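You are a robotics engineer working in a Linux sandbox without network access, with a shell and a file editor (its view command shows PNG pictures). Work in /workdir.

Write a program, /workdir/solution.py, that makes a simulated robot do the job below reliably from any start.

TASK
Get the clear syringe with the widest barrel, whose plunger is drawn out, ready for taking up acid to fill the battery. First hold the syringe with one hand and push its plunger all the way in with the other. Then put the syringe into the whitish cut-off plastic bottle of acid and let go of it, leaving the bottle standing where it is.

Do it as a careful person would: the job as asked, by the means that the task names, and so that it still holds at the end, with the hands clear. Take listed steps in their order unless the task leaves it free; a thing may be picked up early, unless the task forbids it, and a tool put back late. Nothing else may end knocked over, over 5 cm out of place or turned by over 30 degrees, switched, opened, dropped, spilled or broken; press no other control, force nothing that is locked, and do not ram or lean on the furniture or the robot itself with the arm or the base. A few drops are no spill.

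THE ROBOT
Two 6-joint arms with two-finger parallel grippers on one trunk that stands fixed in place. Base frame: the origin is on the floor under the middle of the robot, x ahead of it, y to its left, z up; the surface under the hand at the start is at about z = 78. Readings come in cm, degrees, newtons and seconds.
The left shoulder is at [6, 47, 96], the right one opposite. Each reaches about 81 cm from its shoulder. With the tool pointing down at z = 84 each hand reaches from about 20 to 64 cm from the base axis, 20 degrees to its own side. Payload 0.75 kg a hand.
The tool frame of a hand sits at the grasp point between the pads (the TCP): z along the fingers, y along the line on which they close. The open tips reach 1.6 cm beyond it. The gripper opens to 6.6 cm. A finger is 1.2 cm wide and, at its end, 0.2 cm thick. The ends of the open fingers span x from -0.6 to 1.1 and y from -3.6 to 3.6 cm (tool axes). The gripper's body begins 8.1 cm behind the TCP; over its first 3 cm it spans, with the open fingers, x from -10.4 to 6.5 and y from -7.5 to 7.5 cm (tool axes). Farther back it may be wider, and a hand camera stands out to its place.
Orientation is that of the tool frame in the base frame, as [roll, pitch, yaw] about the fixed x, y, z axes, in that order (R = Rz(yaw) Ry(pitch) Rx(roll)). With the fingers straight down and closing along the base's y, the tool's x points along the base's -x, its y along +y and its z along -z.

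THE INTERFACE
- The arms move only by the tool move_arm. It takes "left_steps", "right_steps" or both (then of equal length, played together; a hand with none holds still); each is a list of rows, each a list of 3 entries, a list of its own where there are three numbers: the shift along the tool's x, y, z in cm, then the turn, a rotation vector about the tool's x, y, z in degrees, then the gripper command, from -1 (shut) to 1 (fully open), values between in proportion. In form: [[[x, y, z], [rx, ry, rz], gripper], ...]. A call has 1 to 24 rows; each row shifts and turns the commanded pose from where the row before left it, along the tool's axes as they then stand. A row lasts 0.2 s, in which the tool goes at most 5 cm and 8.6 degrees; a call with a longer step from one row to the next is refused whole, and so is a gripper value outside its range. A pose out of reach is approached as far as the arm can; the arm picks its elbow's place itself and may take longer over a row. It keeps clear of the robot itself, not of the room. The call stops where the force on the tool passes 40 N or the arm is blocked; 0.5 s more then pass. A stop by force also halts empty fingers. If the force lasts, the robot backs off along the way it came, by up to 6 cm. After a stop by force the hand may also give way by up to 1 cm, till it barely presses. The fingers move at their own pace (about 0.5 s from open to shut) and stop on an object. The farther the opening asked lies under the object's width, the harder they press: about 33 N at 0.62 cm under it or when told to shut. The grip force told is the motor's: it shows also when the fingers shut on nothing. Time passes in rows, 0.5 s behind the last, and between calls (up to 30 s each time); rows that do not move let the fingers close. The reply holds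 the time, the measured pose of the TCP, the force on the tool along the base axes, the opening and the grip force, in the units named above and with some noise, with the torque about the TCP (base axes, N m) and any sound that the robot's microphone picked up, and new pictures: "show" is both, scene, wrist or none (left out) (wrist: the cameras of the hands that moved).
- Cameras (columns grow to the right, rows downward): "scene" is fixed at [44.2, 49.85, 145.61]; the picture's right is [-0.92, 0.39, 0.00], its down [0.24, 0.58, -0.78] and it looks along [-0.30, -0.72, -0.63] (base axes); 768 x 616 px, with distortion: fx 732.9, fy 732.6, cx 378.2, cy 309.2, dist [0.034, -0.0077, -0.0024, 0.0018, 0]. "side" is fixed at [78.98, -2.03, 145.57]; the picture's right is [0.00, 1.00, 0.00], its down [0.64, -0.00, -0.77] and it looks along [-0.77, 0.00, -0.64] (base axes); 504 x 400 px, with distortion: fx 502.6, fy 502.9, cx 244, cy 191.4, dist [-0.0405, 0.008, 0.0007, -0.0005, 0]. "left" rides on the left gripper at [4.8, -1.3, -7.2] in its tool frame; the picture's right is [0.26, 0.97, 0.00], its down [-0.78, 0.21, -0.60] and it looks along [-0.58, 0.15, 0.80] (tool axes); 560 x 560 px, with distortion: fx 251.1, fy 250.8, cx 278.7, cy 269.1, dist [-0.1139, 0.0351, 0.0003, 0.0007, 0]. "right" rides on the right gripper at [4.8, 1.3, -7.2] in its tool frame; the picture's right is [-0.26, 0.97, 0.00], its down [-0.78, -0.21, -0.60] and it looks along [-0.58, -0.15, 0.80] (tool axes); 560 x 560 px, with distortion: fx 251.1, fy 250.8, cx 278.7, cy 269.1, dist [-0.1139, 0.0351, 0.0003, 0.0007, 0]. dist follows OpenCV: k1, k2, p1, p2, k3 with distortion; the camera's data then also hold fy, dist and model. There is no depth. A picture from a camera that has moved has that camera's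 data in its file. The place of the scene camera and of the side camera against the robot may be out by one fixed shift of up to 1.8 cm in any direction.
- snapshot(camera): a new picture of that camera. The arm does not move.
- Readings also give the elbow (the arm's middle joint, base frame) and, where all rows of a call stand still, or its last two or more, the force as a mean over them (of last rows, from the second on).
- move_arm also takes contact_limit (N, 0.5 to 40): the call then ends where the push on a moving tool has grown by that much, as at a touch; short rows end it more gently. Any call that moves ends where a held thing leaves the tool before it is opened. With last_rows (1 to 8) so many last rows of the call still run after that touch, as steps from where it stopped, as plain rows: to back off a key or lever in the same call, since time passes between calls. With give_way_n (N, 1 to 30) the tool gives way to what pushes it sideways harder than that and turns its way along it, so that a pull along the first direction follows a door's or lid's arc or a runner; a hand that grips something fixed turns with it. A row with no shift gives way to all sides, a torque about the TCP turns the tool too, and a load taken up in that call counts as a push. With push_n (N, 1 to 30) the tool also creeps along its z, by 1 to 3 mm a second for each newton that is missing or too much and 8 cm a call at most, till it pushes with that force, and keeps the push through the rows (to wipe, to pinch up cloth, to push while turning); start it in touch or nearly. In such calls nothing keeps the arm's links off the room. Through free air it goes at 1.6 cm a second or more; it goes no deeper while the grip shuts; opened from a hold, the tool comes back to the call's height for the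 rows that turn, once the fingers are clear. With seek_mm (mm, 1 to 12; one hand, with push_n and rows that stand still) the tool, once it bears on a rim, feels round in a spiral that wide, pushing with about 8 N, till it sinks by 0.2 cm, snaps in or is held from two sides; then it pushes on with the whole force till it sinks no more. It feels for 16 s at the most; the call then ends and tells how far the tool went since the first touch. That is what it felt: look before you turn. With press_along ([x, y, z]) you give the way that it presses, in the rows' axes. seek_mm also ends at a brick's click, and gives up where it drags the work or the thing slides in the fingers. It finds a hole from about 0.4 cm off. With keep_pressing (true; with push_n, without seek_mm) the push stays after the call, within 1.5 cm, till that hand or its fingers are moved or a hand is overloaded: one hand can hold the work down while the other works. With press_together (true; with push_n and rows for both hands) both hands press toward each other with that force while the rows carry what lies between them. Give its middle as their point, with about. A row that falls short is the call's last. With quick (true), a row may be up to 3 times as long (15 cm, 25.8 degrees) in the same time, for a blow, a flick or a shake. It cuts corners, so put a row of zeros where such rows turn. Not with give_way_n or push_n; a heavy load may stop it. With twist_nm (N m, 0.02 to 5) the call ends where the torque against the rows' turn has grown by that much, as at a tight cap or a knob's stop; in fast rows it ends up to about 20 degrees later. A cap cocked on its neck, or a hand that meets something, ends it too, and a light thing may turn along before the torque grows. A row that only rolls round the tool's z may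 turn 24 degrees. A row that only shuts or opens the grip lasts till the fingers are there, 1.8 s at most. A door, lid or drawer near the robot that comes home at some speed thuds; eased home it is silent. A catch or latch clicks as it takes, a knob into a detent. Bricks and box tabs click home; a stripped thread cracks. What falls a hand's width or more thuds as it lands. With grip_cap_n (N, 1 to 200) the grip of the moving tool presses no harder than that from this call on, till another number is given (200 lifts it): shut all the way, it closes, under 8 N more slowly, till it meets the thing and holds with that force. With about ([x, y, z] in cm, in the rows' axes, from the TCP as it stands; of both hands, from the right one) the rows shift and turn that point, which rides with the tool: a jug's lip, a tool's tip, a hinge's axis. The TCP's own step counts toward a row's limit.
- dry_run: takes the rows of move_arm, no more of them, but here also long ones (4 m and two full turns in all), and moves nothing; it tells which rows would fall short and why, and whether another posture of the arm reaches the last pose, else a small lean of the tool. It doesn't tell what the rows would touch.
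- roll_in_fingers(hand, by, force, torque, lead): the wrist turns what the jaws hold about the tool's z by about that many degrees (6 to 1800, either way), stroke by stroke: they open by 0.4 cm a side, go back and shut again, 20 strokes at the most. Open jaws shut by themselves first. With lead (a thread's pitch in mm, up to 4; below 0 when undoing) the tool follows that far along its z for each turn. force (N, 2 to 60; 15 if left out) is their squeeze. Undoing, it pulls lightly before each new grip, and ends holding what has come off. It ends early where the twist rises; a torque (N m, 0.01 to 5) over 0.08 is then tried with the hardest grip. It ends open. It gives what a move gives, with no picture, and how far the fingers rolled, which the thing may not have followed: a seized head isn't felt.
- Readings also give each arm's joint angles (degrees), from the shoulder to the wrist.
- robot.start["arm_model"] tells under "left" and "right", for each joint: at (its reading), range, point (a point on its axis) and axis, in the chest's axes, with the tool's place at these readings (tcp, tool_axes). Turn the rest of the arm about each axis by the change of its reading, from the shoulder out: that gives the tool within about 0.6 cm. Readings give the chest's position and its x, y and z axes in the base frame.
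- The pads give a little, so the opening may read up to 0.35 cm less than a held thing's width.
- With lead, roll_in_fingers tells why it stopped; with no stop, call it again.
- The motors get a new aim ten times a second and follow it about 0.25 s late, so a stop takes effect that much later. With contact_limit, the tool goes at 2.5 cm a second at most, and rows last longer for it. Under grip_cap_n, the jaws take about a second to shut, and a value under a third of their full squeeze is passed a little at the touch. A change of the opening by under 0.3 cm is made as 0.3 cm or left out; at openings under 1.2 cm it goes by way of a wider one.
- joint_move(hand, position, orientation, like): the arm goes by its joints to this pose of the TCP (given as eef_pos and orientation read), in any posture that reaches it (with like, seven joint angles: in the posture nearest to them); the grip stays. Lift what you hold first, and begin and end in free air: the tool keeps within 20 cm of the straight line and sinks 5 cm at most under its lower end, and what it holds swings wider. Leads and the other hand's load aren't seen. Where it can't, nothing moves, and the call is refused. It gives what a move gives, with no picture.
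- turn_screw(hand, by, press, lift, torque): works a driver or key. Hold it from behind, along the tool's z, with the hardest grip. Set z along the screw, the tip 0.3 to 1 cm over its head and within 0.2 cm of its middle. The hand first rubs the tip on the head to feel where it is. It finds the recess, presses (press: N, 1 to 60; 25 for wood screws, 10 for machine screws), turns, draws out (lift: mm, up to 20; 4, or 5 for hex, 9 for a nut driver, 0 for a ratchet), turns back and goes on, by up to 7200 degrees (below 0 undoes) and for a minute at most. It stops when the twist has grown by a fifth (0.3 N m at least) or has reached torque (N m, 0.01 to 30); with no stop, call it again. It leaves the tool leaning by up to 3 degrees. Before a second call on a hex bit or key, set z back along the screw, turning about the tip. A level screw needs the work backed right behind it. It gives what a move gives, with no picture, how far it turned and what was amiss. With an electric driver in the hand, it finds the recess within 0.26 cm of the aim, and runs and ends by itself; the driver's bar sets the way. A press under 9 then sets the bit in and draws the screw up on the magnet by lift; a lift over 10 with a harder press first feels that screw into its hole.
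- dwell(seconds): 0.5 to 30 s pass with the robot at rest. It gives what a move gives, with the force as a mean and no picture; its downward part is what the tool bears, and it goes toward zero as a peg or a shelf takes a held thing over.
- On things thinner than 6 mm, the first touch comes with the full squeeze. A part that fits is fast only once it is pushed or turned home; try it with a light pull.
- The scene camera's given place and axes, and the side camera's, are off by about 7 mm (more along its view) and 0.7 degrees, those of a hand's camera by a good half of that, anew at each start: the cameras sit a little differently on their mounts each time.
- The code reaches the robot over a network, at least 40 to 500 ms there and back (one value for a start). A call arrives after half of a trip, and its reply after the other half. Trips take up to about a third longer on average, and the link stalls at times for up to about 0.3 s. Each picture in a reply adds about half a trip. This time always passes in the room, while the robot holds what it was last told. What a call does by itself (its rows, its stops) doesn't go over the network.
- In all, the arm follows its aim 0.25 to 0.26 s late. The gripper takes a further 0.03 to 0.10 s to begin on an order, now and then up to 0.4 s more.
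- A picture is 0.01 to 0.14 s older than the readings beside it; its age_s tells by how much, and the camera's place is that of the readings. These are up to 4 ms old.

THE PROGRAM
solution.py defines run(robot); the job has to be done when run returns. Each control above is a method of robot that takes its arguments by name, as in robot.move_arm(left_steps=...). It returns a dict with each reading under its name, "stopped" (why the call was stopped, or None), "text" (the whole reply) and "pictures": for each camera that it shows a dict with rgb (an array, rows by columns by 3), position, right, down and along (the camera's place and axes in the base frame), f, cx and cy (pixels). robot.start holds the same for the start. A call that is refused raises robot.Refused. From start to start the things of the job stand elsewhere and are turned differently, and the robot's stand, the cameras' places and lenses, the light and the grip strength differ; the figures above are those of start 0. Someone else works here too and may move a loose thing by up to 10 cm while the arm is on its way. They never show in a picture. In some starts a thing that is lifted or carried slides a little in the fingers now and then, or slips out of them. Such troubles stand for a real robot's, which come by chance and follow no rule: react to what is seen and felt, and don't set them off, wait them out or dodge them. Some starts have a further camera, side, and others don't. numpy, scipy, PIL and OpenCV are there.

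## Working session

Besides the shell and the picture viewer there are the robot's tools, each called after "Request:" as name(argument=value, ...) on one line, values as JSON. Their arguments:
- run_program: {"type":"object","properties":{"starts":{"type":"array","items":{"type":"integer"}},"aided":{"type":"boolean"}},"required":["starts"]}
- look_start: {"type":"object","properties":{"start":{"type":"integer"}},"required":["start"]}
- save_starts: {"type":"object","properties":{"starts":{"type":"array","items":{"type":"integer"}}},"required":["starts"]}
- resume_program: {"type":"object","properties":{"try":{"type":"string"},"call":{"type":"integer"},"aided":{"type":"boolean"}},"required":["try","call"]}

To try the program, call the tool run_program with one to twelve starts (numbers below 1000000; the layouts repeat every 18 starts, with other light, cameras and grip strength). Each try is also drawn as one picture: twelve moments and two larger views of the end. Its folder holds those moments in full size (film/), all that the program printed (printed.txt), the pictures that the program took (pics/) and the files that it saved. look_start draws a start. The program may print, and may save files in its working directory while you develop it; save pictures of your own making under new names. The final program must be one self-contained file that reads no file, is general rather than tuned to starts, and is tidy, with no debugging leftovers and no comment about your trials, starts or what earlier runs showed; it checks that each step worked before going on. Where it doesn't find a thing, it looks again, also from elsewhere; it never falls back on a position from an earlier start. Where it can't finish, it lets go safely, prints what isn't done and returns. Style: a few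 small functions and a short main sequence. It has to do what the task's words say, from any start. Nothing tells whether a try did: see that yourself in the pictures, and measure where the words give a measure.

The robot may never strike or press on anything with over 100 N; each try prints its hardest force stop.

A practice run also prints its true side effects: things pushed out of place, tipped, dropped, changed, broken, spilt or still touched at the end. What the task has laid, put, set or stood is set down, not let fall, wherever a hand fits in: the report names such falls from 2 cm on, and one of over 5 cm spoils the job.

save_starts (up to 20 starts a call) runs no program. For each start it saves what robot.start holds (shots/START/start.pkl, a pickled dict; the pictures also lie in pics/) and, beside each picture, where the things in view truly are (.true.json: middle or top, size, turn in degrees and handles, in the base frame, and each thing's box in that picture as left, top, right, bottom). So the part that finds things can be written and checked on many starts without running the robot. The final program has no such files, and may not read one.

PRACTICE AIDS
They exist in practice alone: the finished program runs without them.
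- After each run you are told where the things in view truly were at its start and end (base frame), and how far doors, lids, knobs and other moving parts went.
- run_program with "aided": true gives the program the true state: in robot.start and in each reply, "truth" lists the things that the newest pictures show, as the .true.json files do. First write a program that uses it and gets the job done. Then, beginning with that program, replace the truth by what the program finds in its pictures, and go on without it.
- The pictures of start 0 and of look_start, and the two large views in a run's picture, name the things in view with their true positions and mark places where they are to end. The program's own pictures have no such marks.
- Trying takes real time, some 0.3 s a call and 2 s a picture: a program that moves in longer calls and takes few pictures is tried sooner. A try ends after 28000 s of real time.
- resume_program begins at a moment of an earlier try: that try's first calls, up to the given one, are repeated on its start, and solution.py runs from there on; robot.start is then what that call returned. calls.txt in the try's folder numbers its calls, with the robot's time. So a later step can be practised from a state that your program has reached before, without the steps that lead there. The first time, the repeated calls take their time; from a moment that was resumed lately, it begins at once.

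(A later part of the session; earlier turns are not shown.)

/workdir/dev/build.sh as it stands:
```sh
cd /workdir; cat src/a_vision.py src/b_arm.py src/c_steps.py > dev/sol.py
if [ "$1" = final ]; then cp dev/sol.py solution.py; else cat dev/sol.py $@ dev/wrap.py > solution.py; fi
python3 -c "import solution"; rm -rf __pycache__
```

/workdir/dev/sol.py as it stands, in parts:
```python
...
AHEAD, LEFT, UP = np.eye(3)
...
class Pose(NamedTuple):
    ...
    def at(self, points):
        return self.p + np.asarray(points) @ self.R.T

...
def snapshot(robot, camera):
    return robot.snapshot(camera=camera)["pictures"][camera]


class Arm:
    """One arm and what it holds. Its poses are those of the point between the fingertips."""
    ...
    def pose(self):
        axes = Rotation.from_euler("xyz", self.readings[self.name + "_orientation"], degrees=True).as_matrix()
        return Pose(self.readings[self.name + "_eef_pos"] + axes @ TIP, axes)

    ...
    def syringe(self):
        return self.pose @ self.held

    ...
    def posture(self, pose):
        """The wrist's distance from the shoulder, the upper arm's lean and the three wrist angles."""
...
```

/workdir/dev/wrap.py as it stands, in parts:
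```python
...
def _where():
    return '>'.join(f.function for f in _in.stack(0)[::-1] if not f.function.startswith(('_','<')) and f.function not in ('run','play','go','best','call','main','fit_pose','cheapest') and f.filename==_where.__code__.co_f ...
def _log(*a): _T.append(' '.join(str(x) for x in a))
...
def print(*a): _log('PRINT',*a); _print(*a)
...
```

Request:
run_program(starts=[108,109,110,111,112,113,114,115,116])

```text
start 108: the program ran to its end; ended at 167 s after 112 calls; force stops 0; side effects: none; picture: runs/015_start108/film.png
truly, at the start (base frame, cm): wide syringe middle [24.6, 6.8, 78.7], turned -156.0 degrees; wide syringe plunger middle [30.8, 9.6, 78.9], slid to 3.5 (shut 0.0, open 4.2); cut-off plastic bottle middle [38.3, -12.6, 84.3], turned -27.0 degrees; white business card middle [51.8, 15.7, 78.0], turned 0.0 degrees; blue and yellow business card middle [51.9, 10.1, 78.0], turned 0.0 degrees; tarnished steel ruler middle [56.8, -15.0, 78.1], turned -91.0 degrees
truly, at the end (base frame, cm): wide syringe middle [39.0, -12.6, 85.4], turned -8.0 degrees; wide syringe plunger middle [36.3, -12.3, 87.3], slid to -0.0 (shut 0.0, open 4.2); cut-off plastic bottle middle [38.3, -12.6, 84.3], turned -26.0 degrees; black meter lead middle [50.1, -47.2, 78.3]; red probe lead middle [50.3, -53.0, 78.2]; voltmeter dial middle [60.2, -46.0, 81.5], turned to 0.0 degrees (shut 0.0, open 55.0); red test probe middle [58.9, -37.3, 78.8], turned -8.0 degrees; voltmeter clip jaw middle [57.1, -33.0, 78.5], turned to -0.0 degrees (shut 0.0, open 27.0); voltmeter clip middle [57.2, -32.0, 78.5], turned 5.0 degrees
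truly, parts that move: wide syringe plunger slides from 0 (shut) to 42 (open) mm: 35 at the start, -0 to 35 on the way, -0 at the end; voltmeter dial turns from 0 (shut) to 55 (open) degrees: 0 at the start, 0 to 0 on the way, 0 at the end; voltmeter clip jaw turns from 0 (shut) to 27 (open) degrees: -0 at the start, -0 to -0 on the way, -0 at the end; tweezers arm turns from 0 (shut) to 5 (open) degrees: -0 at the start, -0 to -0 on the way, -0 at the end
Done: the plunger is in and the syringe is in the bottle.

start 109: the program ran to its end; ended at 160 s after 114 calls; force stops 0; side effects: none; picture: runs/015_start109/film.png
truly, at the start (base frame, cm): wide syringe middle [38.6, 0.3, 78.7], turned -103.0 degrees; wide syringe plunger middle [40.1, 6.9, 78.9], slid to 3.5 (shut 0.0, open 4.2); cut-off plastic bottle middle [40.1, -19.1, 84.3], turned -13.0 degrees; blue and yellow business card middle [51.9, 10.1, 78.0], turned 0.0 degrees; white business card middle [51.8, 15.7, 78.0], turned 0.0 degrees; tarnished steel ruler middle [56.8, -15.0, 78.1], turned -91.0 degrees
truly, at the end (base frame, cm): wide syringe middle [40.8, -19.0, 85.3], turned 5.0 degrees; wide syringe plunger middle [38.1, -19.2, 87.3], slid to -0.0 (shut 0.0, open 4.2); cut-off plastic bottle middle [40.1, -19.1, 84.3], turned -13.0 degrees; black meter lead middle [50.1, -47.2, 78.3]; red probe lead middle [50.3, -53.0, 78.2]; voltmeter dial middle [60.2, -46.0, 81.5], turned to 0.0 degrees (shut 0.0, open 55.0); red test probe middle [58.9, -37.3, 78.8], turned -8.0 degrees; voltmeter clip jaw middle [57.1, -33.0, 78.5], turned to -0.0 degrees (shut 0.0, open 27.0); voltmeter clip middle [57.2, -32.0, 78.5], turned 5.0 degrees
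truly, parts that move: wide syringe plunger slides from 0 (shut) to 42 (open) mm: 35 at the start, -0 to 35 on the way, -0 at the end; voltmeter dial turns from 0 (shut) to 55 (open) degrees: 0 at the start, 0 to 0 on the way, 0 at the end; voltmeter clip jaw turns from 0 (shut) to 27 (open) degrees: -0 at the start, -0 to -0 on the way, -0 at the end; tweezers arm turns from 0 (shut) to 5 (open) degrees: -0 at the start, -0 to -0 on the way, -0 at the end
Done: the plunger is in and the syringe is in the bottle.

start 110: the program ran to its end; ended at 160 s after 116 calls; force stops 0; side effects: none; picture: runs/015_start110/film.png
truly, at the start (base frame, cm): wide syringe middle [35.9, -4.4, 78.7], turned -82.0 degrees; wide syringe plunger middle [34.9, 2.3, 78.9], slid to 3.5 (shut 0.0, open 4.2); cut-off plastic bottle middle [28.1, -39.8, 84.3], turned 130.0 degrees; blue and yellow business card middle [51.8, 10.2, 78.0], turned 1.0 degrees; white business card middle [51.8, 15.8, 78.0], turned 1.0 degrees; voltmeter clip middle [57.2, -32.0, 78.5], turned 5.0 degrees; voltmeter clip jaw middle [57.1, -33.0, 78.5], turned to -0.0 degrees (shut 0.0, open 27.0); black meter lead middle [50.1, -47.2, 78.3]; red test probe middle [58.9, -37.3, 78.8], turned -8.0 degrees; tarnished steel ruler middle [56.8, -15.0, 78.1], turned -91.0 degrees; voltmeter dial middle [60.2, -46.0, 81.5], turned to 0.0 degrees (shut 0.0, open 55.0)
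truly, at the end (base frame, cm): wide syringe middle [27.7, -39.2, 85.3], turned 144.0 degrees; wide syringe plunger middle [29.8, -40.8, 87.2], slid to -0.0 (shut 0.0, open 4.2); cut-off plastic bottle middle [28.1, -39.8, 84.3], turned 130.0 degrees; black meter lead middle [50.1, -47.2, 78.3]; red probe lead middle [50.3, -53.0, 78.2]; voltmeter dial middle [60.2, -46.0, 81.5], turned to 0.0 degrees (shut 0.0, open 55.0)
truly, parts that move: wide syringe plunger slides from 0 (shut) to 42 (open) mm: 35 at the start, -0 to 35 on the way, -0 at the end; voltmeter clip jaw turns from 0 (shut) to 27 (open) degrees: -0 at the start, -0 to -0 on the way, -0 at the end; voltmeter dial turns from 0 (shut) to 55 (open) degrees: 0 at the start, 0 to 0 on the way, 0 at the end; fan switch turns from -12 (shut) to 12 (open) degrees: -12 at the start, -12 to -12 on the way, -12 at the end; tweezers arm turns from 0 (shut) to 5 (open) degrees: -0 at the start, -0 to -0 on the way, -0 at the end
Done: the plunger is in and the syringe is in the bottle.

start 111: the program ran to its end; ended at 155 s after 114 calls; force stops 0; side effects: none; picture: runs/015_start111/film.png
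truly, at the start (base frame, cm): wide syringe middle [42.6, 14.5, 78.7], turned 73.0 degrees; wide syringe plunger middle [40.7, 8.0, 78.9], slid to 3.5 (shut 0.0, open 4.2); cut-off plastic bottle middle [53.2, -9.8, 84.3], turned 178.0 degrees
truly, at the end (base frame, cm): wide syringe middle [53.8, -9.5, 85.4], turned 15.0 degrees; wide syringe plunger middle [51.3, -10.2, 87.3], slid to -0.0 (shut 0.0, open 4.2); cut-off plastic bottle middle [53.2, -9.8, 84.3], turned 178.0 degrees
truly, parts that move: wide syringe plunger slides from 0 (shut) to 42 (open) mm: 35 at the start, -0 to 35 on the way, -0 at the end; voltmeter clip jaw turns from 0 (shut) to 27 (open) degrees: -0 at the start, -0 to -0 on the way, -0 at the end; voltmeter dial turns from 0 (shut) to 55 (open) degrees: 0 at the start, 0 to 0 on the way, 0 at the end; tweezers arm turns from 0 (shut) to 5 (open) degrees: -0 at the start, -0 to -0 on the way, -0 at the end; fan switch turns from -12 (shut) to 12 (open) degrees: -12 at the start, -12 to -12 on the way, -12 at the end
Done: the plunger is in and the syringe is in the bottle.

start 112: the program ran to its end; ended at 149 s after 114 calls; force stops 0; side effects: none; picture: runs/015_start112/film.png
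truly, at the start (base frame, cm): wide syringe middle [43.2, 4.9, 78.7], turned 112.0 degrees; wide syringe plunger middle [45.8, -1.4, 78.9], slid to 3.5 (shut 0.0, open 4.2); cut-off plastic bottle middle [29.8, -12.1, 84.3], turned 44.0 degrees; blue and yellow business card middle [56.9, 15.1, 78.0], turned 0.0 degrees
truly, at the end (base frame, cm): wide syringe middle [29.5, -12.7, 85.3], turned -122.0 degrees; wide syringe plunger middle [30.8, -10.5, 87.3], slid to -0.0 (shut 0.0, open 4.2); cut-off plastic bottle middle [29.8, -12.1, 84.3], turned 44.0 degrees; black meter lead middle [55.1, -42.2, 78.3]; red probe lead middle [55.3, -48.0, 78.2]
truly, parts that move: wide syringe plunger slides from 0 (shut) to 42 (open) mm: 35 at the start, -0 to 35 on the way, -0 at the end; voltmeter clip jaw turns from 0 (shut) to 27 (open) degrees: -0 at the start, -0 to -0 on the way, -0 at the end; tweezers arm turns from 0 (shut) to 5 (open) degrees: -0 at the start, -0 to -0 on the way, -0 at the end
Done: the plunger is in and the syringe is in the bottle.

start 113: the program ran to its end; ended at 142 s after 111 calls; force stops 0; side effects: none; picture: runs/015_start113/film.png
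truly, at the start (base frame, cm): wide syringe middle [45.8, 4.4, 78.7], turned 12.0 degrees; wide syringe plunger middle [39.2, 3.1, 78.9], slid to 3.5 (shut 0.0, open 4.2); cut-off plastic bottle middle [34.0, -25.3, 84.3], turned 8.0 degrees; blue and yellow business card middle [56.9, 10.1, 78.0], turned 0.0 degrees; white business card middle [56.8, 15.7, 78.0], turned 0.0 degrees
truly, at the end (base frame, cm): wide syringe middle [33.5, -25.9, 85.3], turned -158.0 degrees; wide syringe plunger middle [35.9, -24.9, 87.3], slid to -0.0 (shut 0.0, open 4.2); cut-off plastic bottle middle [34.0, -25.3, 84.3], turned 8.0 degrees; black meter lead middle [55.1, -47.2, 78.3]; red probe lead middle [55.3, -53.0, 78.2]
truly, parts that move: wide syringe plunger slides from 0 (shut) to 42 (open) mm: 35 at the start, -0 to 35 on the way, -0 at the end; voltmeter clip jaw turns from 0 (shut) to 27 (open) degrees: -0 at the start, -0 to -0 on the way, -0 at the end; tweezers arm turns from 0 (shut) to 5 (open) degrees: -0 at the start, -0 to -0 on the way, -0 at the end; voltmeter dial turns from 0 (shut) to 55 (open) degrees: 0 at the start, 0 to 0 on the way, 0 at the end
Done: the plunger is in and the syringe is in the bottle.

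start 114: the program ran to its end; ended at 154 s after 113 calls; force stops 0; side effects: none; picture: runs/015_start114/film.png
truly, at the start (base frame, cm): wide syringe middle [24.5, -8.0, 78.7], turned -101.0 degrees; wide syringe plunger middle [25.8, -1.4, 78.9], slid to 3.5 (shut 0.0, open 4.2); cut-off plastic bottle middle [35.5, -17.2, 84.3], turned -78.0 degrees; blue and yellow business card middle [51.9, 5.1, 78.0], turned 0.0 degrees; white business card middle [51.8, 10.7, 78.0], turned 0.0 degrees; tarnished steel ruler middle [56.8, -20.0, 78.1], turned -91.0 degrees; voltmeter clip middle [57.2, -37.0, 78.5], turned 5.0 degrees; voltmeter clip jaw middle [57.1, -38.0, 78.5], turned to -0.0 degrees (shut 0.0, open 27.0); red test probe middle [58.9, -42.3, 78.8], turned -8.0 degrees
truly, at the end (base frame, cm): wide syringe middle [35.2, -17.9, 85.4], turned -93.0 degrees; wide syringe plunger middle [35.3, -15.3, 87.3], slid to -0.0 (shut 0.0, open 4.2); cut-off plastic bottle middle [35.5, -17.2, 84.3], turned -78.0 degrees; black meter lead middle [50.1, -52.2, 78.3]; red probe lead middle [50.3, -58.0, 78.2]; voltmeter clip jaw middle [57.1, -38.0, 78.5], turned to -0.0 degrees (shut 0.0, open 27.0); voltmeter clip middle [57.2, -37.0, 78.5], turned 5.0 degrees; red test probe middle [58.9, -42.3, 78.8], turned -8.0 degrees; voltmeter dial middle [60.2, -51.0, 81.5], turned to 0.0 degrees (shut 0.0, open 55.0)
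truly, parts that move: wide syringe plunger slides from 0 (shut) to 42 (open) mm: 35 at the start, -0 to 35 on the way, -0 at the end; voltmeter clip jaw turns from 0 (shut) to 27 (open) degrees: -0 at the start, -0 to -0 on the way, -0 at the end; voltmeter dial turns from 0 (shut) to 55 (open) degrees: 0 at the start, 0 to 0 on the way, 0 at the end; tweezers arm turns from 0 (shut) to 5 (open) degrees: -0 at the start, -0 to -0 on the way, -0 at the end
Done: the plunger is in and the syringe is in the bottle.

start 115: the program ran to its end; ended at 163 s after 111 calls; force stops 0; side effects: none; picture: runs/015_start115/film.png
truly, at the start (base frame, cm): wide syringe middle [41.2, 3.3, 78.7], turned -82.0 degrees; wide syringe plunger middle [40.3, 10.0, 78.9], slid to 3.5 (shut 0.0, open 4.2); cut-off plastic bottle middle [42.9, -19.7, 84.3], turned -85.0 degrees; blue and yellow business card middle [56.9, 15.1, 78.0], turned 0.0 degrees; white business card middle [56.8, 20.7, 78.0], turned 0.0 degrees
truly, at the end (base frame, cm): wide syringe middle [42.8, -20.4, 85.3], turned -99.0 degrees; wide syringe plunger middle [43.3, -17.8, 87.3], slid to -0.0 (shut 0.0, open 4.2); cut-off plastic bottle middle [42.9, -19.7, 84.3], turned -85.0 degrees; black meter lead middle [55.1, -42.2, 78.3]; red probe lead middle [55.3, -48.0, 78.2]
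truly, parts that move: wide syringe plunger slides from 0 (shut) to 42 (open) mm: 35 at the start, -0 to 35 on the way, -0 at the end; tweezers arm turns from 0 (shut) to 5 (open) degrees: -0 at the start, -0 to -0 on the way, -0 at the end; voltmeter clip jaw turns from 0 (shut) to 27 (open) degrees: -0 at the start, -0 to -0 on the way, -0 at the end; voltmeter dial turns from 0 (shut) to 55 (open) degrees: 0 at the start, 0 to 0 on the way, 0 at the end
Done: the plunger is in and the syringe is in the bottle.

start 116: the program ran to its end; ended at 170 s after 117 calls; force stops 0; side effects: none; picture: runs/015_start116/film.png
truly, at the start (base frame, cm): wide syringe middle [27.6, 23.0, 78.7], turned 156.0 degrees; wide syringe plunger middle [33.8, 20.2, 78.9], slid to 3.5 (shut 0.0, open 4.2); cut-off plastic bottle middle [40.6, 10.5, 84.3], turned -90.0 degrees; black meter lead middle [50.1, -47.2, 78.3]; red probe lead middle [50.3, -53.0, 78.2]; white business card middle [51.8, 15.8, 78.0], turned 1.0 degrees
truly, at the end (base frame, cm): wide syringe middle [39.7, 11.0, 85.3], turned 72.0 degrees; wide syringe plunger middle [38.9, 8.5, 87.2], slid to -0.0 (shut 0.0, open 4.2); cut-off plastic bottle middle [39.4, 10.4, 84.3], turned -90.0 degrees; black meter lead middle [50.1, -47.2, 78.3]; red probe lead middle [50.3, -53.0, 78.2]; voltmeter dial middle [60.2, -46.0, 81.5], turned to 0.0 degrees (shut 0.0, open 55.0); red test probe middle [58.9, -37.3, 78.8], turned -8.0 degrees; voltmeter clip jaw middle [57.1, -33.0, 78.5], turned to -0.0 degrees (shut 0.0, open 27.0); voltmeter clip middle [57.2, -32.0, 78.5], turned 5.0 degrees
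truly, parts that move: wide syringe plunger slides from 0 (shut) to 42 (open) mm: 35 at the start, -0 to 35 on the way, -0 at the end; voltmeter dial turns from 0 (shut) to 55 (open) degrees: 0 at the start, 0 to 0 on the way, 0 at the end; voltmeter clip jaw turns from 0 (shut) to 27 (open) degrees: -0 at the start, -0 to -0 on the way, -0 at the end; tweezers arm turns from 0 (shut) to 5 (open) degrees: -0 at the start, -0 to -0 on the way, -0 at the end
Done: the plunger is in and the syringe is in the bottle.
```

```bash
cd /workdir && grep -n "put_into_bottle\|look_at_bottle\|in_bottle\|choose_hands\|survey\|clear" runs/015_start116/trace.txt | cut -c1-260 | tail -45
```

```text
7:6 t5.8 survey>calibrate L [ 43.11  29.78 116.01] lag [ 0.12 -0.34 -0.63] z [ 0.68  0.01 -0.73] Fz 7.4 w 6.59 q [ 38 -13  93 -28  67  41]  left joints allow a turn about the tool's z of: [210.0, -130.0]
9:      = clear (0.77 <[ 43.11  29.78 116.01] z[ 0.68  0.01 -0.73] x[-0.73  0.01 -0.68]> 0.00) [fit 0] 0.0s  score 0.77 
11:8 t8.8 survey>park>travel L [ 28.49  41.84 109.98] lag [ 0.49 -0.15 -0.02] z [ 0. -0. -1.] Fz 7.5 w 6.59 q [ 13 -23 102   0 101  12]  left joints allow a turn about the tool's z of: [180.0, -160.0]
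12:9 t10.1 survey>calibrate>grip (l moved [-0.1   0.08 -0.02]) R [ 29.8  -46.9  114.17] lag [0.   0.05 0.  ] z [-0.01  0.01 -1.  ] Fz 0.9 w 6.59 q [  0 -19  91   0 109   0]  right joints allow a turn about the tool's z of: [170.0, -170.0]
13:10 t11.6 survey>calibrate R [ 35.12 -46.93 114.6 ] lag [ 0.15  0.02 -0.22] z [ 0.24  0.   -0.97] Fz 10.4 w 6.59 q [  0 -19  91   0  94   0]  right joints allow a turn about the tool's z of: [170.0, -170.0]
15:12 t13.1 survey>calibrate R [ 40.01 -46.96 116.32] lag [ 0.21 -0.01 -0.45] z [ 0.48  0.   -0.88] Fz 10.6 w 6.59 q [  0 -20  92   0  79   0]  right joints allow a turn about the tool's z of: [170.0, -170.0]
17:14 t14.7 survey>calibrate R [ 44.18 -46.92 119.32] lag [ 0.22  0.03 -0.6 ] z [ 0.68  0.01 -0.73] Fz 9.1 w 6.59 q [  0 -21  93   0  64   0]  right joints allow a turn about the tool's z of: [170.0, -170.0]
19:      = clear (0.75 <[ 44.18 -46.92 119.32] z[ 0.68  0.01 -0.73] x[-0.73  0.   -0.68]> 0.00) [fit 1] 0.0s  score 0.75 
21:16 t17.5 survey>park>travel R [ 28.5  -42.09 109.86] lag [ 0.5  -0.08 -0.14] z [ 0.01 -0.   -1.  ] Fz 5.2 w 6.59 q [ 12 -23 102   0 100  12]  right joints allow a turn about the tool's z of: [160.0, -180.0]
25:      = survey (20.00 <[41.06  9.94 78.71] z[0. 0. 1.] x[-0.03  1.    0.  ]>) [fit 3] 3.2s  score 0.55 
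33:      = choose_hands (left right <[32.15 20.22 78.98] z[ 0.91 -0.41 -0.  ] x[ 0.41  0.91 -0.04]>) [fit 5] 4.4s  score 0.81 
41:      = clear (0.84 <[32.14 21.68 79.25] z[ 0.93 -0.38  0.02] x[0.38 0.93 0.01]> 3.52) [fit 7] 0.0s  score 0.84 
47:      = clear (0.83 <[31.92 21.38 79.08] z[ 0.92 -0.38  0.02] x[0.38 0.92 0.  ]> 3.52) [fit 8] 0.0s  score 0.83 
73:      = clear (0.85 <[ 33.01 -19.43  99.73] z[-0.   -0.02  1.  ] x[1.   0.07 0.  ]> 3.52) [fit 10] 0.0s  score 0.85 
77:      = clear (0.85 <[ 33.04 -19.46  99.88] z[-0.   -0.02  1.  ] x[1.   0.07 0.  ]> 3.52) [fit 11] 0.0s  score 0.85 
99:      = clear (0.84 <[ 33.21 -19.54  97.73] z[-0.07 -0.07  1.  ] x[1.   0.06 0.07]> 0.00) [fit 13] 0.0s  score 0.84 
103:      = clear (0.77 <[ 33.3  -19.64  97.83] z[-0.12 -0.06  0.99] x[0.99 0.07 0.12]> 0.00) [fit 14] 0.0s  score 0.77 
114:88 t126.8 put_into_bottle>look_at_bottle>travel (l moved [-0.01  0.11  0.02]) R [ 33.5  -19.55 105.02] lag [ 0.1  -0.   -1.28] z [ 0.05  0.04 -1.  ] Fz -7.7 w 1.51 q [45  3 85  0 88 40]  right joints allow a turn about the tool's z of: [130.0, -210.0]
115:89 t129.2 put_into_bottle>look_at_bottle>travel R [ 36.05   1.67 105.77] lag [-0.18 -0.43 -0.53] z [ 0.24  0.38 -0.89] Fz -7.2 w 1.51 q [58 25 56  0 72  0]  right joints allow a turn about the tool's z of: [170.0, -170.0]
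116:90 t130.1 put_into_bottle>look_at_bottle>travel R [ 36.24   2.06 104.08] lag [ 0.01 -0.04 -0.53] z [ 0.24  0.38 -0.89] Fz 6.8 w 1.51 q [58 25 59  0 69  0]  right joints allow a turn about the tool's z of: [170.0, -170.0]
117:91 t131.0 put_into_bottle>look_at_bottle>view R [ 36.25   2.06 104.  ] lag [ 0.02 -0.04 -0.61] z [ 0.24  0.38 -0.89] Fz 6.6 w 1.51 q [58 25 59  0 69  0]  right joints allow a turn about the tool's z of: [170.0, -170.0]
119:      = clear (0.41 <[39.82 10.77 78.67] z[0. 0. 1.] x[0.07 1.   0.  ]> 0.00) [fit 15] 0.0s  score 0.41 
120:93 t133.1 put_into_bottle>check_held>view R [ 36.25   2.06 104.  ] lag [ 0.02 -0.04 -0.61] z [ 0.24  0.38 -0.89] Fz 6.9 w 1.51 q [58 25 59  0 69  0]  right joints allow a turn about the tool's z of: [170.0, -170.0]
123:95 t135.4 put_into_bottle R [ 37.38   5.44 100.17] lag [ 0.05 -0.37 -0.59] z [ 0.19  0.34 -0.92] Fz -7.3 w 1.51 q [59 38 43  1 76  0]  right joints allow a turn about the tool's z of: [170.0, -170.0]
124:96 t136.3 put_into_bottle>view R [ 37.42   5.5  100.17] lag [ 0.09 -0.32 -0.59] z [ 0.19  0.34 -0.92] Fz -7.6 w 1.51 q [59 39 43  1 76  0]  right joints allow a turn about the tool's z of: [170.0, -170.0]
126:      = clear (0.36 <[39.99 10.85 78.34] z[0. 0. 1.] x[0.04 1.   0.  ]> 0.00) [fit 17] 0.0s  score 0.36 
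127:98 t138.7 put_into_bottle>ease>nudge R [37.98  6.95 97.99] lag [ 0.1  -0.17 -0.31] z [ 0.19  0.36 -0.91] Fz 5.8 w 1.51 q [59 41 43  1 72  0]  right joints allow a turn about the tool's z of: [170.0, -170.0] GAP [ 0.1  -0.04  3.  ]
128:99 t140.1 put_into_bottle>ease>nudge R [38.16  7.41 96.76] lag [ 0.05 -0.12 -0.11] z [ 0.19  0.37 -0.91] Fz 6.7 w 1.51 q [59 42 44  2 70  0]  right joints allow a turn about the tool's z of: [170.0, -170.0] GAP [ 0.12 -0.09  1.68]
129:100 t141.5 put_into_bottle>ease>nudge R [38.28  7.57 95.58] lag [ 0.   -0.17 -0.33] z [ 0.19  0.36 -0.91] Fz 3.6 w 1.51 q [59 43 44  2 69  0]  right joints allow a turn about the tool's z of: [170.0, -170.0] GAP [-0.11 -0.03  0.5 ]
130:101 t142.6 put_into_bottle>ease>nudge R [38.46  7.69 95.21] lag [ 0.04 -0.26 -0.25] z [ 0.2   0.36 -0.91] Fz 4.2 w 1.51 q [59 44 44  1 68  0]  right joints allow a turn about the tool's z of: [170.0, -170.0] GAP [-0.05  0.07  0.09]
131:102 t143.4 put_into_bottle>view R [38.46  7.69 95.21] lag [ 0.04 -0.26 -0.25] z [ 0.2   0.36 -0.91] Fz 3.7 w 1.51 q [59 44 44  1 68  0]  right joints allow a turn about the tool's z of: [170.0, -170.0]
133:      = clear (0.31 <[40.26 10.7  78.31] z[0. 0. 1.] x[0. 1. 0.]> 0.00) [fit 18] 0.0s  score 0.31 
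134:104 t146.2 put_into_bottle>ease>nudge R [39.19  8.81 91.97] lag [ 0.04 -0.22 -0.18] z [ 0.21  0.37 -0.91] Fz 6.8 w 1.51 q [59 47 43  1 64  1]  right joints allow a turn about the tool's z of: [170.0, -170.0] GAP [ 0.04 -0.08  3.59]
135:105 t147.7 put_into_bottle>ease>nudge R [39.49  9.1  89.99] lag [ 0.03 -0.44 -0.47] z [ 0.21  0.36 -0.91] Fz -0.9 w 1.51 q [59 49 44  0 63  1]  right joints allow a turn about the tool's z of: [170.0, -170.0] GAP [-0.28  0.1   1.6 ]
136:106 t149.0 put_into_bottle>ease>nudge R [39.87  9.81 89.52] lag [ 0.21 -0.26 -0.09] z [ 0.22  0.39 -0.89] Fz 7.8 w 1.51 q [59 50 43  1 60  0]  right joints allow a turn about the tool's z of: [170.0, -170.0] GAP [0.31 0.06 0.87]
137:107 t150.1 put_into_bottle>ease>nudge R [40.    9.91 88.95] lag [ 0.36 -0.27  0.23] z [ 0.22  0.39 -0.9 ] Fz 3.0 w 1.51 q [59 51 43  1 60  0]  right joints allow a turn about the tool's z of: [170.0, -170.0] GAP [0.25 0.14 0.28]
138:108 t151.0 put_into_bottle>ease>nudge R [39.99  9.86 88.63] lag [ 0.5  -0.31  0.24] z [ 0.22  0.39 -0.9 ] Fz 8.2 w 1.51 q [59 51 44  1 59  1]  right joints allow a turn about the tool's z of: [170.0, -170.0] GAP [0.1  0.17 0.  ]
139:109 t152.9 put_into_bottle>grip R [40.15  9.86 88.6 ] lag [ 0.66 -0.31  0.22] z [ 0.22  0.39 -0.89] Fz 0.3 w 2.38 q [59 51 44  1 59  1]  right joints allow a turn about the tool's z of: [170.0, -170.0]
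140:110 t154.8 put_into_bottle R [39.99  9.52 90.14] lag [-0.16 -0.34 -3.46] z [ 0.22  0.39 -0.89] Fz -6.9 w 2.4 q [59 49 44  1 61  1]  right joints allow a turn about the tool's z of: [170.0, -170.0]
141:111 t156.8 put_into_bottle>in_bottle>look_at_bottle>travel R [ 40.34   9.99 102.84] lag [ 0.19  0.13 -3.46] z [ 0.32  0.54 -0.78] Fz -7.2 w 2.4 q [59 39 43  0 59  1]  right joints allow a turn about the tool's z of: [170.0, -170.0]
142:112 t158.4 put_into_bottle>in_bottle>look_at_bottle>travel R [ 35.92   3.09 104.05] lag [ 0.35  0.31 -2.25] z [ 0.23  0.37 -0.9 ] Fz 5.4 w 2.4 q [59 28 54  0 72  0]  right joints allow a turn about the tool's z of: [170.0, -170.0]
143:113 t159.3 put_into_bottle>in_bottle>look_at_bottle>travel R [ 35.7    2.85 102.32] lag [ 0.13  0.06 -2.29] z [ 0.23  0.36 -0.9 ] Fz 6.9 w 2.4 q [59 27 59 -1 68  0]  right joints allow a turn about the tool's z of: [170.0, -170.0]
144:114 t160.2 put_into_bottle>in_bottle>look_at_bottle>view R [ 35.7    2.85 102.32] lag [ 0.14  0.06 -2.29] z [ 0.23  0.37 -0.9 ] Fz 7.4 w 2.4 q [59 27 59 -1 68  0]  right joints allow a turn about the tool's z of: [170.0, -170.0]
146:      = clear (0.41 <[38.73 10.74 78.25] z[0. 0. 1.] x[0. 1. 0.]> 0.00) [fit 19] 0.0s  score 0.41 
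147:      = in_bottle True [fit 20] 4.1s  score 0.69 
```

View /workdir/runs/015_start116/film.png

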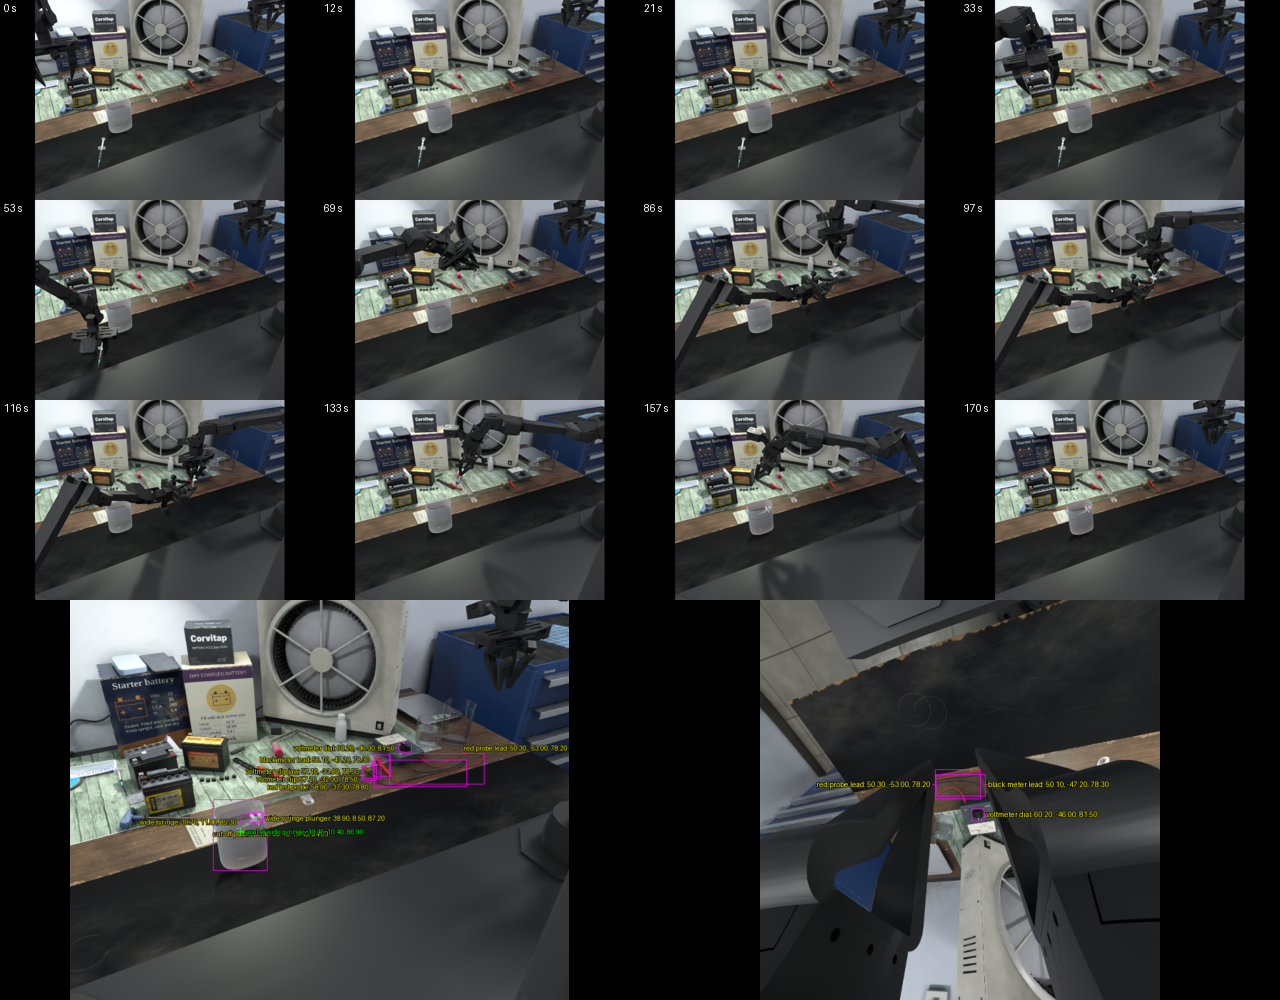

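Request:
run_program(starts=[117,118,119,120,121,122,123,124,125])

```text
start 117: the program ran to its end; ended at 159 s after 115 calls; force stops 0; side effects: none; picture: runs/016_start117/film.png
truly, at the start (base frame, cm): wide syringe middle [37.0, 2.7, 78.7], turned -130.0 degrees; wide syringe plunger middle [41.4, 8.0, 78.9], slid to 3.5 (shut 0.0, open 4.2); cut-off plastic bottle middle [39.3, -16.5, 84.3], turned 104.0 degrees; blue and yellow business card middle [51.9, 10.1, 78.0], turned 0.0 degrees; white business card middle [51.8, 15.7, 78.0], turned 0.0 degrees; tarnished steel ruler middle [56.8, -15.0, 78.1], turned -91.0 degrees
truly, at the end (base frame, cm): wide syringe middle [38.8, -16.9, 84.8], turned -176.0 degrees; wide syringe plunger middle [40.6, -16.7, 87.5], slid to -0.0 (shut 0.0, open 4.2); cut-off plastic bottle middle [39.3, -16.5, 84.3], turned 104.0 degrees; black meter lead middle [50.1, -47.2, 78.3]; red probe lead middle [50.3, -53.0, 78.2]; voltmeter dial middle [60.2, -46.0, 81.5], turned to 0.0 degrees (shut 0.0, open 55.0); red test probe middle [58.9, -37.3, 78.8], turned -8.0 degrees; voltmeter clip jaw middle [57.1, -33.0, 78.5], turned to -0.0 degrees (shut 0.0, open 27.0); voltmeter clip middle [57.2, -32.0, 78.5], turned 5.0 degrees
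truly, parts that move: wide syringe plunger slides from 0 (shut) to 42 (open) mm: 35 at the start, -0 to 35 on the way, -0 at the end; voltmeter clip jaw turns from 0 (shut) to 27 (open) degrees: -0 at the start, -0 to -0 on the way, -0 at the end; voltmeter dial turns from 0 (shut) to 55 (open) degrees: 0 at the start, 0 to 0 on the way, 0 at the end; tweezers arm turns from 0 (shut) to 5 (open) degrees: -0 at the start, -0 to -0 on the way, -0 at the end
Done: the plunger is in and the syringe is in the bottle.

start 118: the program ran to its end; ended at 158 s after 116 calls; force stops 0; side effects: none; picture: runs/016_start118/film.png
truly, at the start (base frame, cm): wide syringe middle [46.4, 0.0, 78.7], turned 136.0 degrees; wide syringe plunger middle [51.2, -4.7, 78.9], slid to 3.5 (shut 0.0, open 4.2); cut-off plastic bottle middle [46.1, -29.3, 84.3], turned -70.0 degrees; voltmeter clip middle [62.2, -27.0, 78.5], turned 5.0 degrees; voltmeter clip jaw middle [62.1, -28.0, 78.5], turned to -0.0 degrees (shut 0.0, open 27.0)
truly, at the end (base frame, cm): wide syringe middle [45.7, -29.8, 84.8], turned -159.0 degrees; wide syringe plunger middle [47.4, -29.2, 87.5], slid to -0.0 (shut 0.0, open 4.2); cut-off plastic bottle middle [46.1, -29.3, 84.3], turned -70.0 degrees; black meter lead middle [55.1, -42.2, 78.3]; red probe lead middle [55.3, -48.0, 78.2]
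truly, parts that move: wide syringe plunger slides from 0 (shut) to 42 (open) mm: 35 at the start, -0 to 35 on the way, -0 at the end; voltmeter clip jaw turns from 0 (shut) to 27 (open) degrees: -0 at the start, -0 to -0 on the way, -0 at the end; voltmeter dial turns from 0 (shut) to 55 (open) degrees: 0 at the start, 0 to 0 on the way, 0 at the end; tweezers arm turns from 0 (shut) to 5 (open) degrees: -0 at the start, -0 to -0 on the way, -0 at the end; fan switch turns from -12 (shut) to 12 (open) degrees: -12 at the start, -12 to -12 on the way, -12 at the end
Done: the plunger is in and the syringe is in the bottle.

start 119: the program ran to its end; ended at 145 s after 114 calls; force stops 0; side effects: none; picture: runs/016_start119/film.png
truly, at the start (base frame, cm): wide syringe middle [28.8, -12.1, 78.7], turned -135.0 degrees; wide syringe plunger middle [33.6, -7.3, 78.9], slid to 3.5 (shut 0.0, open 4.2); cut-off plastic bottle middle [34.9, -25.0, 84.3], turned -15.0 degrees
truly, at the end (base frame, cm): wide syringe middle [34.2, -25.3, 85.3], turned -180.0 degrees; wide syringe plunger middle [36.8, -25.3, 87.3], slid to -0.0 (shut 0.0, open 4.2); cut-off plastic bottle middle [34.9, -25.0, 84.3], turned -15.0 degrees; black meter lead middle [50.1, -52.2, 78.3]; red probe lead middle [50.3, -58.0, 78.2]; voltmeter clip jaw middle [57.1, -38.0, 78.5], turned to -0.0 degrees (shut 0.0, open 27.0); voltmeter clip middle [57.2, -37.0, 78.5], turned 5.0 degrees; red test probe middle [58.9, -42.3, 78.8], turned -8.0 degrees; voltmeter dial middle [60.2, -51.0, 81.5], turned to 0.0 degrees (shut 0.0, open 55.0)
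truly, parts that move: wide syringe plunger slides from 0 (shut) to 42 (open) mm: 35 at the start, -0 to 35 on the way, -0 at the end; voltmeter clip jaw turns from 0 (shut) to 27 (open) degrees: -0 at the start, -0 to -0 on the way, -0 at the end; voltmeter dial turns from 0 (shut) to 55 (open) degrees: 0 at the start, 0 to 0 on the way, 0 at the end; tweezers arm turns from 0 (shut) to 5 (open) degrees: -0 at the start, -0 to -0 on the way, -0 at the end
Done: the plunger is in and the syringe is in the bottle.

start 120: the program ran to its end; ended at 199 s after 113 calls; force stops 0; side effects: none; picture: runs/016_start120/film.png
truly, at the start (base frame, cm): wide syringe middle [25.0, 3.3, 78.7], turned 79.0 degrees; wide syringe plunger middle [23.7, -3.3, 78.9], slid to 3.5 (shut 0.0, open 4.2); cut-off plastic bottle middle [39.6, -17.7, 84.3], turned 90.0 degrees; blue and yellow business card middle [51.9, 15.1, 78.0], turned 0.0 degrees; voltmeter clip middle [57.2, -27.0, 78.5], turned 5.0 degrees; tarnished steel ruler middle [56.8, -10.0, 78.1], turned -91.0 degrees; voltmeter clip jaw middle [57.1, -28.0, 78.5], turned to -0.0 degrees (shut 0.0, open 27.0); white business card middle [51.8, 20.7, 78.0], turned 0.0 degrees; red test probe middle [58.9, -32.3, 78.8], turned -8.0 degrees; black meter lead middle [50.1, -42.2, 78.3]
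truly, at the end (base frame, cm): wide syringe middle [39.9, -18.3, 85.3], turned -72.0 degrees; wide syringe plunger middle [39.0, -15.8, 87.2], slid to -0.0 (shut 0.0, open 4.2); cut-off plastic bottle middle [39.6, -17.7, 84.3], turned 90.0 degrees; black meter lead middle [50.1, -42.2, 78.3]; red probe lead middle [50.3, -48.0, 78.2]; voltmeter dial middle [60.2, -41.0, 81.5], turned to 0.0 degrees (shut 0.0, open 55.0); red test probe middle [58.9, -32.3, 78.8], turned -8.0 degrees
truly, parts that move: wide syringe plunger slides from 0 (shut) to 42 (open) mm: 35 at the start, -0 to 35 on the way, -0 at the end; voltmeter clip jaw turns from 0 (shut) to 27 (open) degrees: -0 at the start, -0 to -0 on the way, -0 at the end; voltmeter dial turns from 0 (shut) to 55 (open) degrees: 0 at the start, 0 to 0 on the way, 0 at the end; tweezers arm turns from 0 (shut) to 5 (open) degrees: -0 at the start, -0 to -0 on the way, -0 at the end; fan switch turns from -12 (shut) to 12 (open) degrees: -12 at the start, -12 to -12 on the way, -12 at the end
Done: the plunger is in and the syringe is in the bottle.

start 121: the program ran to its end; ended at 153 s after 111 calls; force stops 0; side effects: none; picture: runs/016_start121/film.png
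truly, at the start (base frame, cm): wide syringe middle [44.2, 1.0, 78.7], turned -88.0 degrees; wide syringe plunger middle [44.0, 7.8, 78.9], slid to 3.5 (shut 0.0, open 4.2); cut-off plastic bottle middle [37.7, -22.7, 84.3], turned -178.0 degrees; blue and yellow business card middle [56.9, 10.1, 78.0], turned 0.0 degrees; white business card middle [56.8, 15.7, 78.0], turned 0.0 degrees
truly, at the end (base frame, cm): wide syringe middle [37.1, -22.9, 85.3], turned -162.0 degrees; wide syringe plunger middle [39.6, -22.1, 87.2], slid to -0.0 (shut 0.0, open 4.2); cut-off plastic bottle middle [37.7, -22.7, 84.3], turned -178.0 degrees; black meter lead middle [55.1, -47.2, 78.3]; red probe lead middle [55.3, -53.0, 78.2]
truly, parts that move: wide syringe plunger slides from 0 (shut) to 42 (open) mm: 35 at the start, -0 to 35 on the way, -0 at the end; voltmeter clip jaw turns from 0 (shut) to 27 (open) degrees: -0 at the start, -0 to -0 on the way, -0 at the end; voltmeter dial turns from 0 (shut) to 55 (open) degrees: 0 at the start, 0 to 0 on the way, 0 at the end; tweezers arm turns from 0 (shut) to 5 (open) degrees: -0 at the start, -0 to -0 on the way, -0 at the end
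Done: the plunger is in and the syringe is in the bottle.

start 122: the program ran to its end; ended at 170 s after 116 calls; force stops 0; side effects: none; picture: runs/016_start122/film.png
truly, at the start (base frame, cm): wide syringe middle [31.0, 18.4, 78.7], turned 174.0 degrees; wide syringe plunger middle [37.8, 17.7, 78.9], slid to 3.5 (shut 0.0, open 4.2); cut-off plastic bottle middle [41.7, -21.2, 84.3], turned -47.0 degrees; white business card middle [51.8, 20.7, 78.0], turned 0.0 degrees; blue and yellow business card middle [51.9, 15.1, 78.0], turned 0.0 degrees; tarnished steel ruler middle [56.8, -10.0, 78.1], turned -91.0 degrees
truly, at the end (base frame, cm): wide syringe middle [41.1, -20.9, 85.2], turned 151.0 degrees; wide syringe plunger middle [43.4, -22.2, 87.2], slid to -0.0 (shut 0.0, open 4.2); cut-off plastic bottle middle [41.7, -21.2, 84.3], turned -47.0 degrees; black meter lead middle [50.1, -42.2, 78.3]; red probe lead middle [50.3, -48.0, 78.2]; voltmeter dial middle [60.2, -41.0, 81.5], turned to 0.0 degrees (shut 0.0, open 55.0)
truly, parts that move: wide syringe plunger slides from 0 (shut) to 42 (open) mm: 35 at the start, -0 to 35 on the way, -0 at the end; voltmeter clip jaw turns from 0 (shut) to 27 (open) degrees: -0 at the start, -0 to -0 on the way, -0 at the end; tweezers arm turns from 0 (shut) to 5 (open) degrees: -0 at the start, -0 to -0 on the way, -0 at the end; voltmeter dial turns from 0 (shut) to 55 (open) degrees: 0 at the start, 0 to 0 on the way, 0 at the end; fan switch turns from -12 (shut) to 12 (open) degrees: -12 at the start, -12 to -12 on the way, -12 at the end
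Done: the plunger is in and the syringe is in the bottle.

start 123: the program ran to its end; ended at 154 s after 111 calls; force stops 0; side effects: none; picture: runs/016_start123/film.png
truly, at the start (base frame, cm): wide syringe middle [40.2, 8.2, 78.7], turned -44.0 degrees; wide syringe plunger middle [35.4, 12.9, 78.9], slid to 3.5 (shut 0.0, open 4.2); cut-off plastic bottle middle [42.3, -18.0, 84.3], turned -127.0 degrees
truly, at the end (base frame, cm): wide syringe middle [41.6, -18.3, 85.4], turned -143.0 degrees; wide syringe plunger middle [43.7, -16.7, 87.3], slid to -0.0 (shut 0.0, open 4.2); cut-off plastic bottle middle [42.3, -18.0, 84.3], turned -127.0 degrees
truly, parts that move: wide syringe plunger slides from 0 (shut) to 42 (open) mm: 35 at the start, 0 to 35 on the way, -0 at the end; voltmeter clip jaw turns from 0 (shut) to 27 (open) degrees: -0 at the start, -0 to -0 on the way, -0 at the end; voltmeter dial turns from 0 (shut) to 55 (open) degrees: 0 at the start, 0 to 0 on the way, 0 at the end; tweezers arm turns from 0 (shut) to 5 (open) degrees: -0 at the start, -0 to -0 on the way, -0 at the end
Done: the plunger is in and the syringe is in the bottle.

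start 124: the program ran to its end; ended at 157 s after 114 calls; force stops 0; side effects: none; picture: runs/016_start124/film.png
truly, at the start (base frame, cm): wide syringe middle [53.2, 8.9, 78.7], turned -7.0 degrees; wide syringe plunger middle [46.5, 9.6, 78.9], slid to 3.5 (shut 0.0, open 4.2); cut-off plastic bottle middle [60.3, -11.7, 84.3], turned -73.0 degrees
truly, at the end (base frame, cm): wide syringe middle [60.4, -11.0, 85.4], turned 89.0 degrees; wide syringe plunger middle [60.3, -13.7, 87.3], slid to -0.0 (shut 0.0, open 4.2); cut-off plastic bottle middle [60.3, -11.7, 84.3], turned -73.0 degrees
truly, parts that move: wide syringe plunger slides from 0 (shut) to 42 (open) mm: 35 at the start, -0 to 35 on the way, -0 at the end; voltmeter clip jaw turns from 0 (shut) to 27 (open) degrees: -0 at the start, -0 to -0 on the way, -0 at the end; tweezers arm turns from 0 (shut) to 5 (open) degrees: -0 at the start, -0 to -0 on the way, -0 at the end
Done: the plunger is in and the syringe is in the bottle.

start 125: the program ran to its end; ended at 177 s after 115 calls; force stops 0; side effects: none; picture: runs/016_start125/film.png
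truly, at the start (base frame, cm): wide syringe middle [31.6, 6.1, 78.7], turned 68.0 degrees; wide syringe plunger middle [29.0, -0.2, 78.9], slid to 3.5 (shut 0.0, open 4.2); cut-off plastic bottle middle [33.2, -16.2, 84.3], turned -91.0 degrees; blue and yellow business card middle [51.9, 10.1, 78.0], turned 0.0 degrees; tarnished steel ruler middle [56.8, -15.0, 78.1], turned -91.0 degrees; white business card middle [51.8, 15.7, 78.0], turned 0.0 degrees; voltmeter clip middle [57.2, -32.0, 78.5], turned 5.0 degrees; voltmeter clip jaw middle [57.1, -33.0, 78.5], turned to -0.0 degrees (shut 0.0, open 27.0)
truly, at the end (base frame, cm): wide syringe middle [32.8, -16.8, 85.3], turned -106.0 degrees; wide syringe plunger middle [33.5, -14.3, 87.3], slid to -0.0 (shut 0.0, open 4.2); cut-off plastic bottle middle [33.2, -16.2, 84.3], turned -91.0 degrees; black meter lead middle [50.1, -47.2, 78.3]; red probe lead middle [50.3, -53.0, 78.2]; voltmeter dial middle [60.2, -46.0, 81.5], turned to 0.0 degrees (shut 0.0, open 55.0); red test probe middle [58.9, -37.3, 78.8], turned -8.0 degrees; voltmeter clip jaw middle [57.1, -33.0, 78.5], turned to -0.0 degrees (shut 0.0, open 27.0); voltmeter clip middle [57.2, -32.0, 78.5], turned 5.0 degrees
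truly, parts that move: wide syringe plunger slides from 0 (shut) to 42 (open) mm: 35 at the start, -0 to 35 on the way, -0 at the end; voltmeter clip jaw turns from 0 (shut) to 27 (open) degrees: -0 at the start, -0 to -0 on the way, -0 at the end; voltmeter dial turns from 0 (shut) to 55 (open) degrees: 0 at the start, 0 to 0 on the way, 0 at the end; tweezers arm turns from 0 (shut) to 5 (open) degrees: -0 at the start, -0 to -0 on the way, -0 at the end
Done: the plunger is in and the syringe is in the bottle.
```

```bash
cd /workdir && cat > dev/hook_dip.py <<'EOF'

# ======== dip probe
_play0=Arm.play
def _play1(s,rows):
    _play0(s,rows)
    if 'put_into_bottle' in _where() and s.pose.p[2]<97:
        s.robot.snapshot(camera=s.name)
        if s.held: _log('         model syr middle', s.syringe.at(-4.6*UP), 'axis', s.syringe.z, 'held', s.held.p, 'reach', round(s.posture(s.aim)[0],2))
        else: _log('         reach', round(s.posture(s.aim)[0],2), round(s.posture(s.pose)[0],2))
Arm.play=_play1
EOF
sh dev/build.sh dev/hook_dip.py
python3 - <<'EOF'
import pickle,numpy as np,glob
np.set_printoptions(precision=2,suppress=True,linewidth=200)
for i in range(0,36,3):
    s=pickle.load(open(f'/workdir/shots/{i}/start.pkl','rb'))
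    o=[]
    for n in ('left','right'):
        m=s['arm_model'][n]; j=np.array([*m['point'][1::2],m['tcp']])
        o+= [j[0], np.linalg.norm(np.diff(j,axis=0),axis=1)]
    print(i,*o)
print(m['range'])
EOF
```

```text
0 [ 6. 47.  0.] [30.58 30.01 19.97] [  6. -47.   0.] [30.59 30.   19.97]
3 [ 6. 47.  0.] [30.58 30.01 19.98] [  6. -47.   0.] [30.59 30.   19.98]
6 [ 6. 47.  0.] [30.58 30.   19.97] [  6. -47.   0.] [30.58 30.   19.97]
9 [ 6. 47.  0.] [30.58 30.01 19.97] [  6. -47.   0.] [30.59 29.99 19.97]
12 [ 6. 47.  0.] [30.59 30.   19.97] [  6. -47.   0.] [30.59 30.   19.98]
15 [ 6. 47.  0.] [30.59 30.   19.97] [  6. -47.   0.] [30.58 30.   19.97]
18 [ 6. 47.  0.] [30.58 30.   19.98] [  6. -47.   0.] [30.59 30.   19.98]
21 [ 6. 47.  0.] [30.59 30.01 19.97] [  6. -47.   0.] [30.58 30.   19.98]
24 [ 6. 47.  0.] [30.58 30.01 19.97] [  6. -47.   0.] [30.59 30.   19.97]
27 [ 6. 47.  0.] [30.58 30.   19.97] [  6. -47.   0.] [30.59 30.   19.97]
30 [ 6. 47.  0.] [30.59 30.   19.97] [  6. -47.   0.] [30.59 29.99 19.97]
33 [ 6. 47.  0.] [30.59 30.   19.97] [  6. -47.   0.] [30.59 30.   19.97]
[[-175.0, 175.0], [-104.0, 70.0], [0.0, 0.0], [2.0, 178.0], [-175.0, 175.0], [-105.0, 126.0], [-175.0, 175.0]]
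```

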